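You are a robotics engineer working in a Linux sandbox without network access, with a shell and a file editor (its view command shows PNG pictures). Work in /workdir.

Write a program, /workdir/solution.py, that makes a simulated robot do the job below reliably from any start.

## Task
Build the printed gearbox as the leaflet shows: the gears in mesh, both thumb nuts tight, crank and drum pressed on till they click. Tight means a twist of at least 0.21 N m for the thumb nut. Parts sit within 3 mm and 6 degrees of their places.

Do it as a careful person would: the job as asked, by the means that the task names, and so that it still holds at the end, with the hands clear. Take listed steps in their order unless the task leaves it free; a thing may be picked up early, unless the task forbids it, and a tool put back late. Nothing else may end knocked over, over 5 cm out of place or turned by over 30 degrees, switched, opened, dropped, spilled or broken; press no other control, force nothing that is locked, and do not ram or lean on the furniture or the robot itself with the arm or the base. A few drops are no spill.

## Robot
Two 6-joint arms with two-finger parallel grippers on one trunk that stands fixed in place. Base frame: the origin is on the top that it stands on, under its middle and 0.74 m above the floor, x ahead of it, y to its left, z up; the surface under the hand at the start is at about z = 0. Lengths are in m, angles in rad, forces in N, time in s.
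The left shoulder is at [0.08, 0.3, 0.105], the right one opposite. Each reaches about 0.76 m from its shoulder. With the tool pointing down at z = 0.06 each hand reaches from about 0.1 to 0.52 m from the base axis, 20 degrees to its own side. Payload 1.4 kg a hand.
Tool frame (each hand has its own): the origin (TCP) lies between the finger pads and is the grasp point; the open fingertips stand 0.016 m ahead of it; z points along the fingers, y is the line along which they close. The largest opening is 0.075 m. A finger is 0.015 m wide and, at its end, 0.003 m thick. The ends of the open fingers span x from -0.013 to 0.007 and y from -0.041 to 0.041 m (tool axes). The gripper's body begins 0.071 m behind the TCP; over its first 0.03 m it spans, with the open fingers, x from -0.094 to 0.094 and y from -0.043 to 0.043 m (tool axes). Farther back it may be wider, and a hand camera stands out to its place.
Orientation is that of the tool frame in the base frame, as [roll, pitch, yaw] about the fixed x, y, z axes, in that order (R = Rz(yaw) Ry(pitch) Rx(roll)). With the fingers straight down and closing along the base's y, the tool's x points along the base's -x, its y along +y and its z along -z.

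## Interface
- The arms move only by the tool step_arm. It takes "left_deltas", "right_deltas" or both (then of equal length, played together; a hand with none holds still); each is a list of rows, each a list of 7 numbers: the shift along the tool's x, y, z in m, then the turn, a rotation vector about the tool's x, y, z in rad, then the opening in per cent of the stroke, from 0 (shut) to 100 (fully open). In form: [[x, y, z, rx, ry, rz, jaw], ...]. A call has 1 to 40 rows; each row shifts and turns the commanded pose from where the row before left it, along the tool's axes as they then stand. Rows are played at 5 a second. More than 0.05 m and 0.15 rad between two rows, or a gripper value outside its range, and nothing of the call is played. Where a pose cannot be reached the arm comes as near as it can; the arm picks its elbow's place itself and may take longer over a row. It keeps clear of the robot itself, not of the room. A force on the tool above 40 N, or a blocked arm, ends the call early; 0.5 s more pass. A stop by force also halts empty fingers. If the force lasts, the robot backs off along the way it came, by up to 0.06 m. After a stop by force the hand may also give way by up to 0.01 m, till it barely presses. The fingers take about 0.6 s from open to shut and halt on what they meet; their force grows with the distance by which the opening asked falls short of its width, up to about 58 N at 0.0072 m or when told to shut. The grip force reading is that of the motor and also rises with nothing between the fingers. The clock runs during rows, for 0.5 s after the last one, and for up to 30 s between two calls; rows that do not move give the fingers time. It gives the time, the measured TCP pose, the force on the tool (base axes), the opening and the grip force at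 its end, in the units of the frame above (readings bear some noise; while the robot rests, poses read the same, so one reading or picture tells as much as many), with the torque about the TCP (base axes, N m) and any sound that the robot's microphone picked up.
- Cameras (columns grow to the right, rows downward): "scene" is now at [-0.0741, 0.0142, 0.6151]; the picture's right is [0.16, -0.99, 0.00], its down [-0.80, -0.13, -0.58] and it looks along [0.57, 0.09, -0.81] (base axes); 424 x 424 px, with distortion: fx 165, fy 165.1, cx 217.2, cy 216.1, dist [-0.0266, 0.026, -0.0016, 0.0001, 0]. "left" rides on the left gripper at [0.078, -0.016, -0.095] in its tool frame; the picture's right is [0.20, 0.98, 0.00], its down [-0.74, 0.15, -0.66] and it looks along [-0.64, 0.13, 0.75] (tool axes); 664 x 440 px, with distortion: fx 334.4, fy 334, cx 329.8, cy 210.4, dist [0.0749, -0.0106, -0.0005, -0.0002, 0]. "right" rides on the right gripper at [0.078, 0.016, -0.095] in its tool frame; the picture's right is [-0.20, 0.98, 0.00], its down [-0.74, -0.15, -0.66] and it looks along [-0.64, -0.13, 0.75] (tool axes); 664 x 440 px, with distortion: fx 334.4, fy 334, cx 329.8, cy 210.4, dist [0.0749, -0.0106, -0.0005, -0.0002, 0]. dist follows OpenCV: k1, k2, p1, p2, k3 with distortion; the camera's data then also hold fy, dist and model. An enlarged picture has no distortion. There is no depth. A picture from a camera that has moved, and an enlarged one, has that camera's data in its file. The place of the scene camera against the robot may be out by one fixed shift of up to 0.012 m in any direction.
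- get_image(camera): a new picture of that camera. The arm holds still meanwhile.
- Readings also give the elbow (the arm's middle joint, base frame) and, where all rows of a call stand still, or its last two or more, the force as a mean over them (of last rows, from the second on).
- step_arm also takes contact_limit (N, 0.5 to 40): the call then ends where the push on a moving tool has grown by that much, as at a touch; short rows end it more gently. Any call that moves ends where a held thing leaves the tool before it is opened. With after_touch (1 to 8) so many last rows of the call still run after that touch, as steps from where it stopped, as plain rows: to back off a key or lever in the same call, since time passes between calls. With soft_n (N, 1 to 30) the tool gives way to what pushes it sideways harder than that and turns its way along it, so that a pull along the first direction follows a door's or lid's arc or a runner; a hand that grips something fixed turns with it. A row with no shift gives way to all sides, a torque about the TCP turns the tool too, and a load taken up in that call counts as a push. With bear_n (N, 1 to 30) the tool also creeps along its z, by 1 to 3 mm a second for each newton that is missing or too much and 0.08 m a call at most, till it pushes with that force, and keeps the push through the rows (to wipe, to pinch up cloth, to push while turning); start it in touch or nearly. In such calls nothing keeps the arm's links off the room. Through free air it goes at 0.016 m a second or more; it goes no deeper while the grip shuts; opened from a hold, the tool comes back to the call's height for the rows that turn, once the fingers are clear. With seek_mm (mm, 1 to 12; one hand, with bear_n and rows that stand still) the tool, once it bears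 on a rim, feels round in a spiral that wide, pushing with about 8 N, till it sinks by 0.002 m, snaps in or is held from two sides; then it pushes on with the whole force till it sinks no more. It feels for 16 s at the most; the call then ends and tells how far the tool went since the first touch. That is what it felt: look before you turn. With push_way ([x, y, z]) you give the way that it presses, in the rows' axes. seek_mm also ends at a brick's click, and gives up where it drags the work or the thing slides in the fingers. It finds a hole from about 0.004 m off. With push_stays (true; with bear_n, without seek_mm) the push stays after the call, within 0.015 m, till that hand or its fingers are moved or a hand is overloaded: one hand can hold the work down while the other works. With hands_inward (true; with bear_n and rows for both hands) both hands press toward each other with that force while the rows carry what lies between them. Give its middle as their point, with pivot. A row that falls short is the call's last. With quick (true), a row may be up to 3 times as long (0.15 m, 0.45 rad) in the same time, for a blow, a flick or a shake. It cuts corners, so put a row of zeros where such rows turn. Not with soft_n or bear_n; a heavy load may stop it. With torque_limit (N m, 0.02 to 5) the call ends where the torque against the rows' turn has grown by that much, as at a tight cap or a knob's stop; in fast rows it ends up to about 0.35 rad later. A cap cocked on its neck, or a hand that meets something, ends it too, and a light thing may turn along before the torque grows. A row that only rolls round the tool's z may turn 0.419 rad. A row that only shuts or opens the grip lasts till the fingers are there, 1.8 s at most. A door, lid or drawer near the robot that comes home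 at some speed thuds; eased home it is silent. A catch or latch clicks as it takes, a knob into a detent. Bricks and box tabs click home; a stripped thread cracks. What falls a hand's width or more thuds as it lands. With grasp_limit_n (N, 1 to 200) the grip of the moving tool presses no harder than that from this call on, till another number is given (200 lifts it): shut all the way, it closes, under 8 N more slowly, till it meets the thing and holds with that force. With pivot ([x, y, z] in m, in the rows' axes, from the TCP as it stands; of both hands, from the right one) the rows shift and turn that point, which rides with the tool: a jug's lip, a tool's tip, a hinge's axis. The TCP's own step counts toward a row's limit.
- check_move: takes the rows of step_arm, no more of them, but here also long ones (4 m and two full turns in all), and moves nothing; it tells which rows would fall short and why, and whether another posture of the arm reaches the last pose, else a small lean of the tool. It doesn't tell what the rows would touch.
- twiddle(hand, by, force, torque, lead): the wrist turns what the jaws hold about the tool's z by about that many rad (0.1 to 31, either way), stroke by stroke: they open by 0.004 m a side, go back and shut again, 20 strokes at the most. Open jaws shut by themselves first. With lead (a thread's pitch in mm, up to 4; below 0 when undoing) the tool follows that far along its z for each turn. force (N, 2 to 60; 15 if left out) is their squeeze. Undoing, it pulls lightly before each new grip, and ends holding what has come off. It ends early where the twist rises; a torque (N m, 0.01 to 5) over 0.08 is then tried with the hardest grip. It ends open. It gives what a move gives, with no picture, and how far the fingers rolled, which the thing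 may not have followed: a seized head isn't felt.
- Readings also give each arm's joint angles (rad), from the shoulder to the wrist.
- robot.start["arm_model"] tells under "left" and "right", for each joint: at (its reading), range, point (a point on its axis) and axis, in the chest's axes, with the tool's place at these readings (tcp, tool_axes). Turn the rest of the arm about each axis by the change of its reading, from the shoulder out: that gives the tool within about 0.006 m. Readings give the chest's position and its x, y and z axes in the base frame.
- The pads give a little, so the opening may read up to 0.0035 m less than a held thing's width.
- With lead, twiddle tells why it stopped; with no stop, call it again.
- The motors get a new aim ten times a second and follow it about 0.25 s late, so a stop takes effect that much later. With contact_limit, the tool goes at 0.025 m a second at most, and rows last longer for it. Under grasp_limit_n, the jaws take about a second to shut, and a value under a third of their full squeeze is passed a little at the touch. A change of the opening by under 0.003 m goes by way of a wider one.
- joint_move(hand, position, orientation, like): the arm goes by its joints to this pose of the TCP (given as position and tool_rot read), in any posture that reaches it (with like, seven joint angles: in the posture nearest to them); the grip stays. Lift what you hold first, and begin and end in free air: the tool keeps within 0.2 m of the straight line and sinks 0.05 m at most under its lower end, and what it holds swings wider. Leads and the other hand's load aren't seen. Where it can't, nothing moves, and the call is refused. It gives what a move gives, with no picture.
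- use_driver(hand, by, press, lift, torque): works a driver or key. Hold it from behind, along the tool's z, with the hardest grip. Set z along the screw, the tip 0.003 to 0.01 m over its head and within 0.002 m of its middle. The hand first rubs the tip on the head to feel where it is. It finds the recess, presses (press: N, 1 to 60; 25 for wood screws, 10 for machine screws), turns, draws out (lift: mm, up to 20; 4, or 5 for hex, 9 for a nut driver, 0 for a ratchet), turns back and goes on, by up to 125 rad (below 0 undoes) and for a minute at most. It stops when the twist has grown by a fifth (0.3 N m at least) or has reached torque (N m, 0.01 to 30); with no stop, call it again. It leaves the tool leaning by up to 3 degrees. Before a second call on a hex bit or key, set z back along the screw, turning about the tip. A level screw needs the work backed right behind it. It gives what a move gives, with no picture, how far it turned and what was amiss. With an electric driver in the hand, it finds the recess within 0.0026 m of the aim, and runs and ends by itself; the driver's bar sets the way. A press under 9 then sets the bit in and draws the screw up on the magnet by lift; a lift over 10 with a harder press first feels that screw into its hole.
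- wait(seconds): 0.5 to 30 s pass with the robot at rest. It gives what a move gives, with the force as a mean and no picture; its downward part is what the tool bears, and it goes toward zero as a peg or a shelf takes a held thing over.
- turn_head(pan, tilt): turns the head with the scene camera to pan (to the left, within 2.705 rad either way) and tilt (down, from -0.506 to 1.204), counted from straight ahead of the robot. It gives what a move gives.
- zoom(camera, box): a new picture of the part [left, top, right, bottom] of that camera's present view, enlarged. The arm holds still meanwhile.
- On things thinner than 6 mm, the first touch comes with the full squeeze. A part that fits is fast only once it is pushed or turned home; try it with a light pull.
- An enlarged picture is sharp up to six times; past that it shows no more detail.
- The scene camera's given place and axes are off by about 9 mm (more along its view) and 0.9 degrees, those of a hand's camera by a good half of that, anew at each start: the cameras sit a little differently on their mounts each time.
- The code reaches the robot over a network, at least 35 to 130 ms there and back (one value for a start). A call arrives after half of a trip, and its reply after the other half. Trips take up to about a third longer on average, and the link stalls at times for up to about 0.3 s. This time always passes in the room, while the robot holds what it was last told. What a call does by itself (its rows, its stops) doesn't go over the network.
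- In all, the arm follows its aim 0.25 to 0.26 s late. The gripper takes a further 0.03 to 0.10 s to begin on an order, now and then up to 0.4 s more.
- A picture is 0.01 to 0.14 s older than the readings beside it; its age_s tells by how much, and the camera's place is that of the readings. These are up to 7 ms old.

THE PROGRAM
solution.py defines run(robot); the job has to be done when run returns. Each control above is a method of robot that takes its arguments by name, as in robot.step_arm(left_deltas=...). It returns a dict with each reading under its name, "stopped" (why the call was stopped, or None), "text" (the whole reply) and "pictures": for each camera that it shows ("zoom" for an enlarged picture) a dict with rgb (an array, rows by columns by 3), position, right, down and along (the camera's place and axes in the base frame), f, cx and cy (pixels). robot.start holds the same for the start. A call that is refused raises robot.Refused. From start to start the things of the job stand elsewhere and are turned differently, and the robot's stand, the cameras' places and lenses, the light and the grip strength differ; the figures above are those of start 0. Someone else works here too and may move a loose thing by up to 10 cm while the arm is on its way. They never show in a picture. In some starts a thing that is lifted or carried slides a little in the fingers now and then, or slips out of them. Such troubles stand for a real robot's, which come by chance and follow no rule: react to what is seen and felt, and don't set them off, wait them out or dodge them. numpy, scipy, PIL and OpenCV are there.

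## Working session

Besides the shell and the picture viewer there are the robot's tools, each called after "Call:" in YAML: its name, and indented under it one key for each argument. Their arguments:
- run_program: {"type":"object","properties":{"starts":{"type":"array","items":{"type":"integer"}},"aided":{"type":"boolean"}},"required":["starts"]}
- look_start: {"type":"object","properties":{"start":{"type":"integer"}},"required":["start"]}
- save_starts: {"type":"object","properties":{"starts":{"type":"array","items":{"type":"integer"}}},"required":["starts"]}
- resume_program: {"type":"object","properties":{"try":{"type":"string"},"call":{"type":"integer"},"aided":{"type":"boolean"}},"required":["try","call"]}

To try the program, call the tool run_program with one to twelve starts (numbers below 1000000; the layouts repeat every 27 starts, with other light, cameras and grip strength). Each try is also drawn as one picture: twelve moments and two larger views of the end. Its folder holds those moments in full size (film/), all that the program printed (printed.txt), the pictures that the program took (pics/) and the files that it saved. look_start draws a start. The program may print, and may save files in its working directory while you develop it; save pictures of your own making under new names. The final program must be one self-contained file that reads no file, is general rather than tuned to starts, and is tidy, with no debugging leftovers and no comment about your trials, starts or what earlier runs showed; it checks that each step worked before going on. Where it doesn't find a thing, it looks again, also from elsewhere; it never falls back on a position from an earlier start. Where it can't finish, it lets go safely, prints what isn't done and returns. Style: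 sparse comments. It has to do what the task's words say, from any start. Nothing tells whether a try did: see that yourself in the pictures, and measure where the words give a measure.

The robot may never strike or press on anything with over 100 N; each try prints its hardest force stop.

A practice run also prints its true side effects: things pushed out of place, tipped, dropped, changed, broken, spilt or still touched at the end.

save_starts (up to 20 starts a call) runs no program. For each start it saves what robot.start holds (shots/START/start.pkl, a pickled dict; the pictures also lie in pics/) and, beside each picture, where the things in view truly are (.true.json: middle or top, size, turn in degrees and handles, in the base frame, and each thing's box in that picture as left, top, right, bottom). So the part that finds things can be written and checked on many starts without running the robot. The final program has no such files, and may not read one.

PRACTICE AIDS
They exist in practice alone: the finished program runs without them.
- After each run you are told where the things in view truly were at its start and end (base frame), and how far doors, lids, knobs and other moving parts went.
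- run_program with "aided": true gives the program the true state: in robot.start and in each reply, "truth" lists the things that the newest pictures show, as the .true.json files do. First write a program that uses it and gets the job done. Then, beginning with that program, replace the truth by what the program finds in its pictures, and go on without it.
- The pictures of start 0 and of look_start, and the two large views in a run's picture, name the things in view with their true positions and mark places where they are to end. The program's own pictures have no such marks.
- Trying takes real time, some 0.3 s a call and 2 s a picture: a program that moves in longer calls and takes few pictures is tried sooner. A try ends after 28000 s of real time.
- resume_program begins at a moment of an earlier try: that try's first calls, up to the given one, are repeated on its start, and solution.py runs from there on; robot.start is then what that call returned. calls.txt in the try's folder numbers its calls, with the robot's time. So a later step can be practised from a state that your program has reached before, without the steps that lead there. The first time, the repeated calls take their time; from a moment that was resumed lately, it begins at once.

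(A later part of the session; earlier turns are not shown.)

```bash
cd /workdir && wc -l src/*.py && ls dev runs | head -120
```

```text
  164 src/a_geom.py
  296 src/b_vision.py
   82 src/c_parts.py
  291 src/d_arm.py
  129 src/e_find.py
   96 src/f_room.py
  186 src/g_motion.py
  176 src/h_stock.py
  154 src/i_job.py
  238 src/j_build.py
 1812 total
dev:
colstat.py
ed.py
grid.py
kin.py
lib.py
m_arm.pkl
m_arm.py
m_arm2.py
m_base.pkl
m_base.py
m_base2.py
m_bundle.py
m_finger.py
m_k.py
m_parts.py
ov.sh
pmodels.py
shots.py
sn.py
st_ins.py
st_ins2.py
t1.py
t10.py
t11.py
t12.py
t13.py
t2.py
t3.py
t4.py
t5.py
t6.py
t7.py
t8.py
t9.py
v1.py
vis0.py
x1.py
x10.py
x11.py
x12.py
x13.py
x14.py
x15.py
x16.py
x2.py
x3.py
x4.py
x5.py
x6.py
x7.py
x8.py
x9.py
xlib.py
xlib2.py
z_dev.py

runs:
001_start0
003_start0
005_start0
006_start0
007_start1
007_start6
007_start8
008_start12
008_start13
008_start16
008_start3
009_start7
010_start1
010_start8
011_start0
011_start1
011_start13
011_start16
011_start2
011_start3
011_start4
011_start5
012_start0
013_start0
014_start0
015_start0
016_start0
017_start0
017_start4
018_start1
019_start0
019_start4
020_start1
021_start0
021_start4
021_start7
022_start0
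023_start0
024_start7
025_start7
026_start7
027_start7
028_start7
029_start7
030_start0
030_start1
030_start10
030_start11
030_start13
030_start2
030_start3
030_start4
030_start5
030_start6
030_start8
030_start9
031_start0
031_start8
```

```bash
cd /workdir && cat src/a_geom.py src/b_vision.py
```

```text
"""Builds the printed gearbox. Lengths are in mm, poses are 4 x 4 matrices."""
import re
from collections import namedtuple
from contextlib import contextmanager, suppress
from itertools import accumulate

import cv2
import numpy as np
from scipy.linalg import eigh
from scipy.spatial import ConvexHull
from scipy.spatial.transform import Rotation

UP = np.array([0., 0., 1.])
DEG = np.pi / 180


def rot(w):
    w = np.asarray(w, float)
    if w.ndim == 1:
        return cv2.Rodrigues(w)[0]
    return Rotation.from_rotvec(w.reshape(-1, 3)).as_matrix().reshape(*w.shape, 3)


def rotvec(R):
    return Rotation.from_matrix(R).as_rotvec()


def pose(p=(0, 0, 0), R=np.eye(3)):
    T = np.zeros(np.broadcast_shapes(np.shape(p)[:-1], R.shape[:-2]) + (4, 4))
    T[..., :3, :3], T[..., :3, 3], T[..., 3, 3] = R, p, 1
    return T


def flat(x, y, z=0., yaw=0.):
    return pose((x, y, z), rot(np.multiply.outer(yaw, UP)))


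def inv(T):
    return pose(-T[:3, :3].T @ T[:3, 3], T[:3, :3].T)


def apply(T, X):
    if T.ndim == 2:
        return np.asarray(X, float) @ T[:3, :3].T + T[:3, 3]
    return np.asarray(X, float) @ T[..., :3, :3].swapaxes(-1, -2) + T[..., None, :3, 3]


def shifted(T, d):
    return pose(T[..., :3, 3] + d, T[..., :3, :3])


def spun(T, centre, angle):
    """T turned clockwise, as seen from above, about the upright through centre."""
    return flat(*centre, -np.asarray(angle)) @ pose(-centre) @ T


def twist(T):
    return np.r_[rotvec(T[:3, :3]), T[:3, 3]]


def untwist(x):
    return pose(x[3:], rot(x[:3]))


def adjoint(T):
    R = T[:3, :3]
    return np.block([[R, 0 * R], [np.cross(T[:3, 3], R.T).T, R]])


def between(A, B, count):
    """Poses on the straight way from A to B, both included."""
    k = np.linspace(0, 1, count)[:, None]
    return pose(A[:3, 3] + k * (B[:3, 3] - A[:3, 3]), A[:3, :3] @ rot(k * rotvec(A[:3, :3].T @ B[:3, :3])))


def unit(v):
    return v / np.maximum(np.linalg.norm(v, axis=-1, keepdims=True), 1e-12)


def wrap(a, period=2 * np.pi):
    return (a + period / 2) % period - period / 2


def yaw_of(T):
    return np.arctan2(T[1, 0], T[0, 0])


def lean_of(T):
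    return np.arccos(np.clip(T[2, 2], -1, 1))


def swing(a, b):
    """The smallest rotation that takes the direction a to b."""
    c = np.cross(a, b)
    return rot(unit(c) * np.arctan2(np.linalg.norm(c), a @ b))


def tool_down(yaw, tilt=0.):
    """Fingers down, the camera looking toward yaw; a positive tilt points the fingers that way too."""
    return rot(UP * yaw) @ rot((0, -tilt, 0)) @ np.diag([-1., 1., -1.])


class Chain:
    """Kinematics of one arm. Joints: turret, shoulder, elbow, wrist pitch, wrist swing, roll."""
    USED = [0, 1, 3, 4, 5, 6]
    SQUARE = np.array([0, 0, 1, 1, 1, 0]) * np.pi / 2

    def __init__(self, model, chest):
        at, self.limits, point, axis = (np.array(model[k], float)[self.USED] for k in ('at', 'range', 'point', 'axis'))
        self.limits[2, 0] = .4
        self.zero, self.points, self.axes = at, point * 1e3 + chest, unit(axis)
        self.tcp = pose(np.array(model['tcp']) * 1e3 + chest, Rotation.from_matrix(np.array(model['tool_axes']).T).as_matrix())
        self.tcp, (self.points, self.axes) = self.forward(self.SQUARE), self.lines(self.SQUARE)
        self.zero, self.sense = self.SQUARE, np.sign(self.axes[0, 2])
        foot, shoulder, elbow, pitch, hinge, roll = self.points
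        self.foot = foot[:2]
        self.shoulder = np.array([shoulder[0] - foot[0], shoulder[2]])
        self.upper, self.fore = elbow[2] - shoulder[2], (pitch - elbow)[[0, 2]]
        self.drop = pitch[2] - hinge[2]
        self.wrist = apply(inv(self.tcp), (roll[0], roll[1], hinge[2]))

    def links(self, q):
        """How each link has moved from the square posture."""
        R = rot(self.axes * (q - self.zero)[..., None])
        turns = np.moveaxis(pose(self.points - (R @ self.points[..., None])[..., 0], R), -3, 0)
        return list(accumulate(turns, np.matmul))

    def forward(self, q):
        return self.links(q)[5] @ self.tcp

    def lines(self, q):
        M = np.array(self.links(q))
        return apply(M, self.points[:, None])[:, 0], (M[:, :3, :3] @ self.axes[..., None])[..., 0]

    def levers(self, q):
        """How much farther out than usual the weight hangs from shoulder, elbow and wrist."""
        slope = q[..., 1] + q[..., 2] - np.pi / 2
        hand = 150 * np.cos(slope + q[..., 3])
        fore = self.fore[0] * np.cos(slope) + self.fore[1] * np.sin(slope) + .6 * hand
        return np.stack([self.upper * np.sin(q[..., 1]) + fore - 350, fore - 250, hand], -1) / 300

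    def solve(self, T):
        """Joint angles for one pose or a stack of poses; NaN where the arm is too short."""
        R = T[..., :3, :3]
        w = T[..., :3, 3] + R @ self.wrist
        bearing = np.arctan2(w[..., 1] - self.foot[1], w[..., 0] - self.foot[0])
        c, s = np.cos(bearing), np.sin(bearing)
        out, side = np.stack([c, s, 0 * c], -1), np.stack([-s, c, 0 * c], -1)
        z = R[..., 2]
        tilt = np.arctan2((z * out).sum(-1), -z[..., 2])
        r = np.hypot(w[..., 0] - self.foot[0], w[..., 1] - self.foot[1]) - self.drop * np.sin(tilt) - self.shoulder[0]
        h = w[..., 2] + self.drop * np.cos(tilt) - self.shoulder[1]
        a, b, d = self.upper, np.hypot(*self.fore), np.hypot(r, h)
        with np.errstate(invalid='ignore'):
            q1 = np.arctan2(r, h) - np.arccos((a * a + d * d - b * b) / (2 * a * d))
            q2 = np.arccos((d * d - a * a - b * b) / (2 * a * b)) + np.arctan2(self.fore[1], self.fore[0])
        hinge = out * np.cos(tilt)[..., None] + UP * np.sin(tilt)[..., None]
        q4 = np.pi / 2 - self.sense * np.arcsin(np.clip((z * side).sum(-1), -1, 1))
        q5 = self.sense * np.arctan2((hinge * R[..., 1]).sum(-1), -(hinge * R[..., 0]).sum(-1))
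        return np.stack([self.sense * bearing, q1, q2, np.pi - tilt - q1 - q2, q4, q5], -1)

    def margin(self, q):
        """Distance to the nearest joint limit; negative where the pose is out of reach."""
        return np.nan_to_num(np.minimum(q - self.limits[:, 0], self.limits[:, 1] - q).min(-1), nan=-1.)


# The log chroma (R/G, B/G) of each material against that of the table.
HUES = {'grey': (-.11, .21), 'yellow': (.10, -.93), 'brass': (.15, -.58), 'orange': (.58, -.60),
        'green': (-.75, -.30), 'blue': (-.52, .73)}
COLOURS = ['table', 'white', 'black', *HUES]


def ramp(x, low, high):
    return np.clip((x - low) / (high - low), 0, 1)


def sample(image, P):
    P = P.astype(np.float32)
    return cv2.remap(image, P[..., 0], P[..., 1], cv2.INTER_LINEAR, borderMode=cv2.BORDER_REPLICATE)


def camera_of(picture):
    axes = np.array([picture['right'], picture['down'], picture['along']]).T
    return pose(np.array(picture['position']) * 1e3, Rotation.from_matrix(axes).as_matrix())


def log_colours(rgb):
    log = np.log(cv2.GaussianBlur(rgb.astype(np.float32), (0, 0), 1) + 4)
    return log[..., [0, 2]] - log[..., 1:2], log.mean(2)


def table_chroma(picture):
    """The colour that the table has for this camera."""
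    X = apply(inv(camera_of(picture)), box(np.arange(120, 480, 5), np.arange(-380, 400, 5), [0]))
    P = X[:, :2] / np.maximum(X[:, 2:], 5) * picture['f'] + (picture['cx'], picture['cy'])
    chroma = sample(log_colours(picture['rgb'])[0], P[None, ((P > 0) & (P < picture['rgb'].shape[1::-1])).all(1)])[0]
    greyness = chroma @ HUES['grey']
    mode = np.median(chroma[greyness < np.median(greyness)], 0)
    for width in (.1, .06, .04):
        near = np.linalg.norm(chroma - mode, axis=1) < width
        mode = chroma[near].mean(0) if near.any() else mode
    return mode


class View:
    """An undistorted picture, the pose of its camera, and the pixels that are of no use."""

    def __init__(self, picture, table):
        self.rgb, self.f, self.centre = picture['rgb'], picture['f'], np.array([picture['cx'], picture['cy']])
        self.camera, self.size = camera_of(picture), np.array(self.rgb.shape[1::-1])
        self.sharp = cv2.GaussianBlur(self.rgb.astype(np.float32), (0, 0), .6)
        chroma, level = log_colours(self.rgb)
        few = chroma[::5, ::5].reshape(-1, 2)
        for _ in range(2):
            near = np.linalg.norm(few - table, axis=1) < .05
            table = few[near].mean(0) if near.mean() > .08 else table
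        self.chroma, self.maps = chroma - table, {}
        weight = self.colour('table')
        mean = float((weight * level).sum() / weight.sum()) if weight.mean() > .02 else 4.5
        for blur in (14, 4):
            small = [cv2.GaussianBlur(cv2.resize(a, None, fx=.125, fy=.125, interpolation=cv2.INTER_AREA), (0, 0), blur)
                     for a in (weight * level, weight)]
            self.level = level - cv2.resize((small[0] + .02 * mean) / (small[1] + .02), tuple(map(int, self.size)))
            weight = weight * (self.level > -.45)
        self.blind = np.zeros(self.rgb.shape[:2], np.uint8)

    def colour(self, name):
        """How well each pixel matches a material, from 0 to 1."""
        if name not in self.maps:
            if name == 'table':
                p = ramp(np.linalg.norm(self.chroma, axis=2), .16, .09)
            elif name == 'white':
                along = self.chroma @ unit(np.float32(HUES['grey']))
                p = ramp(along, .05, .12) * ramp(np.linalg.norm(self.chroma - np.float32(HUES['grey']), axis=2), .3, .22) * ramp(self.level, -.9, -.6)
            elif name == 'black':
                p = ramp(np.linalg.norm(self.chroma - np.float32(HUES['grey']) * .7, axis=2), .45, .3) * ramp(self.level - .2 * (1 - self.colour('table')), -.45, -.75)
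            else:
                hue = np.float32(HUES[name])
                along = self.chroma @ unit(hue)
                across = np.abs(self.chroma @ unit(hue[::-1] * np.float32([1, -1])))
                size = np.linalg.norm(hue)
                p = ramp(along, .3 * size, .65 * size) * ramp(across - .3 * along, .12, .04)
                if name == 'grey':
                    p = p * ramp(along, .6, .45)
            self.maps[name] = p.astype(np.float32)
        return self.maps[name]

    def project(self, X):
        return X[..., :2] / np.maximum(X[..., 2:], 5) * self.f + self.centre

    def pixel(self, X):
        return self.project(apply(inv(self.camera), X))

    def ground(self, P, z=0.):
        """Where the rays through the pixels P meet the height z."""
        P = np.asarray(P, float)
        rays = np.concatenate([(P - self.centre) / self.f, np.ones_like(P[..., :1])], -1) @ self.camera[:3, :3].T
        return self.camera[:3, 3] + rays * (z - self.camera[2, 3]) / np.minimum(rays[..., 2:], -1e-3)

    def paint(self, mask, hulls, T, value=1):
        M = inv(self.camera) @ T
        for vertices in hulls:
            X = apply(M, vertices)
            if X[:, 2].max() > 20:
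                P = np.round(np.clip(self.project(X), -2e4, 2e4) * 16).astype(np.int32)
                cv2.fillConvexPoly(mask, cv2.convexHull(P), value, shift=4)
        return mask

    def hide(self, hulls, T, margin):
        """Marks what stands in the way as blind, with a margin in pixels."""
        mask = self.paint(np.zeros_like(self.blind), hulls, T)
        self.blind |= cv2.distanceTransform(1 - mask, cv2.DIST_L2, 3) <= margin

    def hide_balls(self, centres, radii):
        for X, r in zip(apply(inv(self.camera), centres), radii):
            if X[2] > r:
                cv2.circle(self.blind, np.round(self.project(X)).astype(int).tolist(), int(r * self.f * np.linalg.norm(X) / X[2] ** 2), 1, -1)

    def usable(self, P, border=3):
        inside = ((P > border) & (P < self.size - 1 - border)).all(-1)
        x, y = np.moveaxis(np.clip(np.round(P), 0, self.size - 1).astype(int), -1, 0)
        return inside & (self.blind[y, x] == 0)


class Shape:
    """Convex solids (vertices, colour, whether their creases show; None for one that only hides others)
    and flat outlines (points, colour within)."""

    def __init__(self, solids, outlines=()):
        self.solids, self.outlines = list(solids), list(outlines)
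        self.hulls = [np.array(s[0], float) for s in self.solids]
        self.colours = np.array([COLOURS.index(s[1]) if s[1] else -1 for s in self.solids])
        edges, planes = [], []
        for vertices, colour, (_, _, creases) in zip(self.hulls, self.colours, self.solids):
            hull = ConvexHull(vertices)
            planes.append(hull.equations[np.unique(hull.equations.round(3), axis=0, return_index=True)[1]])
            i, k = np.nonzero(hull.neighbors > np.arange(len(hull.neighbors))[:, None])
            n1, n2 = hull.equations[i, :3], hull.equations[hull.neighbors[i, k], :3]
            a, b = vertices[hull.simplices[i, (k + 1) % 3]], vertices[hull.simplices[i, (k + 2) % 3]]
            bend = (n1 * n2).sum(1)
            edges.append(np.c_[a, b, n1, n2, bool(creases) & (bend < .5), np.full(len(a), colour), np.zeros(len(a))][(bend < .99999) & (creases is not None)])
        for points, colour in self.outlines:
            a = np.array(points, float)
            b = np.roll(a, -1, 0)
            out = unit(np.cross(b - a, UP))
            edges.append(np.c_[a, b, UP + 0 * a, out, np.zeros(len(a)), np.full(len(a), COLOURS.index(colour) if colour else -1), np.ones(len(a))])
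        self.edges = np.vstack(edges)
        self.planes, self.first = np.vstack(planes).astype(np.float32), np.cumsum([0] + [len(p) for p in planes[:-1]])
        self.vertices = np.vstack(self.hulls)
        self.middle = (self.vertices.min(0) + self.vertices.max(0)) / 2
        self.radius = np.linalg.norm(self.vertices - self.middle, axis=1).max()
        ways = np.array([(np.cos(a), np.sin(a), z) for a in np.arange(12) * np.pi / 6 for z in (-2, 2)])
        self.outermost = self.vertices[np.unique((self.vertices @ ways.T).argmax(0))]

    def crossing(self, X, eye, shrink):
        """Where each ray from the eye (0) through X (1) enters each solid; infinite for a miss."""
        start = (self.planes[:, :3] @ eye + self.planes[:, 3] + shrink).astype(np.float32)
        slope = (X - eye).astype(np.float32) @ self.planes[:, :3].T
        t = -start / np.where(np.abs(slope) < 1e-9, 1e-9, slope)
        enter = np.maximum.reduceat(np.where(slope < 0, t, -np.inf), self.first, axis=1)
        leave = np.minimum.reduceat(np.where(slope < 0, np.inf, t), self.first, axis=1)
        return np.where(enter < leave, enter, np.inf)

    def marks(self, view, T, spacing):
        """Points on the visible edges, their outward normals across the line of sight, and the colour
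        within wherever the edge parts it from another one (else -1)."""
        M = inv(view.camera) @ T
        eye, e = inv(M)[:3, 3], self.edges
        front = [((eye - e[:, :3]) * e[:, k:k + 3]).sum(1) > 0 for k in (6, 9)]
        rim = np.where(e[:, 14] > 0, front[0], front[0] != front[1])
        keep = rim | (front[0] & front[1] & (e[:, 12] > 0))
        e, rim = e[keep], rim[keep]
        ends = [apply(M, e[:, k:k + 3]) for k in (0, 3)]
        depth = np.maximum(np.maximum(ends[0][:, 2], ends[1][:, 2]), 60)
        length = np.linalg.norm(np.cross(e[:, 3:6] - e[:, :3], unit(e[:, :3] - eye)), axis=1) * view.f / depth
        run = np.r_[0, np.cumsum(length)]
        at = np.interp(np.arange(spacing / 2, run[-1], spacing), run, np.arange(len(run)))
        i = at.astype(int)
        e, rim = e[i], rim[i]
        X = e[:, :3] + (e[:, 3:6] - e[:, :3]) * (at - i)[:, None]
        keep = view.usable(view.project(apply(M, X))) & (apply(M, X)[:, 2] > 30)
        e, rim, X = e[keep], rim[keep], X[keep]
        N = unit(np.cross(e[:, 3:6] - e[:, :3], X - eye))
        N *= np.where((N * (e[:, 9:12] + e[:, 6:9] * (1 - e[:, 14:]))).sum(1) < 0, -1, 1)[:, None]
        keep = self.crossing(X + .1 * N, eye, .08).min(1, initial=np.inf) > 1
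        e, rim, X, N = e[keep], rim[keep], X[keep], N[keep]
        behind = self.crossing(X + .7 * N, eye, 0)
        same = np.isfinite(behind).any(1) & (self.colours[behind.argmin(1)] == e[:, 13])
        return X, N, np.where(rim & (~same | (e[:, 14] > 0)), e[:, 13], -1).astype(int)


def find_edges(view, P, n, colour, reach, by_colour):
    """Looks along the normals n from the pixels P for the best edge; gives its offset and its weight."""
    step = max(.5, reach / 16)
    lag = 2 if by_colour else 1
    pad = 6
    k = step * np.arange(-np.ceil(reach / step) - pad, np.ceil(reach / step) + pad + 1)
    Q = P[:, None] + n[:, None] * k[:, None]
    side = n[:, None, ::-1] * [1, -1] * 1.5
    strip = (sample(view.sharp, Q) + sample(view.sharp, Q + side) + sample(view.sharp, Q - side)) / 3
    ahead = lambda a, d: a[:, pad + d:a.shape[1] - pad + d]
    change = ahead(strip, lag) - ahead(strip, -lag)
    grey = change.mean(2, keepdims=True)
    strength = np.sqrt(grey[..., 0] ** 2 + 1.5 * ((change - grey) ** 2).sum(2))
    light = (ahead(strip, 4) + ahead(strip, -4)).mean(2) / 2 + 20
    score = np.tanh(strength / light / .25)
    for c in set(colour) - {-1}:
        p = sample(view.colour(COLOURS[c]), Q[colour == c])
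        drop = np.clip((ahead(p, -6) + ahead(p, -3) - ahead(p, 3) - ahead(p, 6)) / 2, 0, 1)
        score[colour == c] = drop * (.3 + score[colour == c]) if by_colour else (.25 + drop) * score[colour == c] * 1.5
    if by_colour:
        score[colour < 0] = 0
    k = k[pad:-pad]
    rank = score * (1 + 1e-3 * strength) * np.exp(-.5 * (k / (.8 * reach)) ** 2) * ahead(view.usable(Q), 0)
    if not by_colour:
        rank[:, 1:-1] *= (strength[:, 1:-1] >= strength[:, :-2]) & (strength[:, 1:-1] >= strength[:, 2:])
    j, i = 1 + rank[:, 1:-1].argmax(1), np.arange(len(P))
    a, b, c = (strength[i, j + d] for d in (-1, 0, 1))
    offset = k[j] + step * np.clip(.5 * (a - c) / np.minimum(a - 2 * b + c, -1e-6), -.5, .5)
    return offset, np.minimum(2 * score[i, j], 1) * (rank[i, j] > 0)


class Fit:
    """The pose of a shape in a view, found from a guess by its edges.

    The guess is trusted to sigma: turns about the shape's x, y, z (degrees), then shifts along them.
    reach is how far off, in pixels, the guess may lie."""

    def __init__(self, view, shape, guess, sigma, reach, start=None, spacing=5):
        self.T, self.share, self.count, self.support, self.cover = guess if start is None else start, 0., 0, 0., np.eye(6) * 1e6
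        prior = np.diag(1 / (np.array(sigma) * np.repeat([DEG, 1], 3)) ** 2)
        reaches = [r for r in reach * .62 ** np.arange(12) if r > 3.5] + [3.5, 3, 2.5]
        made = np.inf
        for reach in reaches:
            if reach < made * .45 or reach == 3:
                X, N, colour = shape.marks(view, self.T, spacing * (2 if reach > 8 else 1))
                made = reach
            if len(X) < 12:
                self.share = 0.
                return
            M = inv(view.camera) @ self.T
            P = view.project(apply(M, X))
            n = unit(view.project(apply(M, X + .1 * N)) - P)
            offset, weight = find_edges(view, P, n, colour, reach, reach > 8 and colour.max() >= 0)
            Q = P + n * offset[:, None]
            for scale in np.array([.6, .35, .2, .2]) * reach:
                M = inv(view.camera) @ self.T
                Y = apply(M, X)
                miss = ((Q - view.project(Y)) * n).sum(1)
                push = (np.c_[n, -(n * Y[:, :2]).sum(1) / Y[:, 2]] * view.f / Y[:, 2:]) @ M[:3, :3]
                J = np.c_[np.cross(X, push), push]
                w = weight / (1 + (miss / scale) ** 2) ** 2 / scale ** 2 * min(.5, 40 / len(X))
                H = J.T @ (J * w[:, None]) + prior
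                d = np.linalg.solve(H, J.T @ (w * miss) + prior @ twist(inv(self.T) @ guess))
                self.T = self.T @ untwist(d)
        good = weight * (np.abs(miss) < 1.2)
        outer = colour >= 0 if (colour >= 0).sum() > 10 else colour < 99
        self.all = good.mean()  #DEV
        self.share, self.count, self.cover = good[outer].mean(), good.sum(), np.linalg.inv(H)
        borne, offered = (J.T @ (J * w[:, None]) for w in (good, np.ones(len(J))))
        self.support = eigh(borne + 20 * prior, offered + 40 * prior, eigvals_only=True)[0]
        self.X, self.miss, self.weight, self.colour, self.Q, self.n, self.M = X, miss, weight, colour, Q, n, inv(view.camera) @ self.T  #DEV

    def spread(self, point):
        """The standard error of a point of the shape."""
        J = np.c_[np.cross(np.eye(3), point).T, np.eye(3)]
        return np.sqrt(np.linalg.eigvalsh(J @ self.cover @ J.T).max())


def match(view, shape, T, colour, radius):
    """Slides the silhouette at T over the picture by up to radius pixels; gives the scores and their pixels."""
    P = view.pixel(apply(T, shape.vertices))
    span = np.ptp(P, axis=0)
    zoom = min(1., 36 / span.min(), 160 / span.max())
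    rim = int(np.clip(.16 * span.min() * zoom, 2, 6))
    corner, play = P.min(0) - (rim + 1) / zoom, int(radius * zoom) + 1
    size = (span * zoom + 2 * rim + 4).astype(int)

    def stencil(hulls):
        mask = np.zeros(size[::-1], np.uint8)
        for hull in hulls:
            cv2.fillConvexPoly(mask, cv2.convexHull(np.round((view.pixel(apply(T, hull)) - corner) * zoom * 16).astype(np.int32)), 1, shift=4)
        return mask

    def contrast(image, inner, outer):
        warp = lambda a: cv2.warpAffine(a, np.c_[np.eye(2) * zoom, play - corner * zoom], tuple(map(int, size + 2 * play)))
        seen = warp(1 - view.blind.astype(np.float32))
        image = warp(cv2.blur(image, (int(1 / zoom) | 1,) * 2)) * seen
        mean = lambda a, mask: cv2.matchTemplate(a, (mask / max(mask.sum(), 1)).astype(np.float32), cv2.TM_CCORR)
        return np.subtract(*[mean(image, mask) / np.maximum(mean(seen, mask), .6) for mask in (inner, outer)])

    mask = stencil(shape.hulls)
    scores = contrast(view.colour(colour), mask, cv2.dilate(mask, cv2.getStructuringElement(cv2.MORPH_ELLIPSE, (2 * rim + 1,) * 2)) - mask)
    if colour == 'white' and T[2, 2] > .9:
        # A white tube hardly stands out from the table, but its bore does from its top.
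        bore = shape.outlines[0][0]
        face, hole = stencil([bore * (1.5, 1.5, 1)]) - stencil([bore]), stencil([bore * (.7, .7, 1)])
        scores = np.sqrt(np.clip(scores, 0, 1) * np.clip(contrast(view.level, face, hole) / .55, 0, 1))
    shift = (np.stack(np.meshgrid(*[np.arange(2 * play + 1)] * 2), -1) - play) / zoom
    return scores, view.pixel(apply(T, shape.middle)) + shift
```

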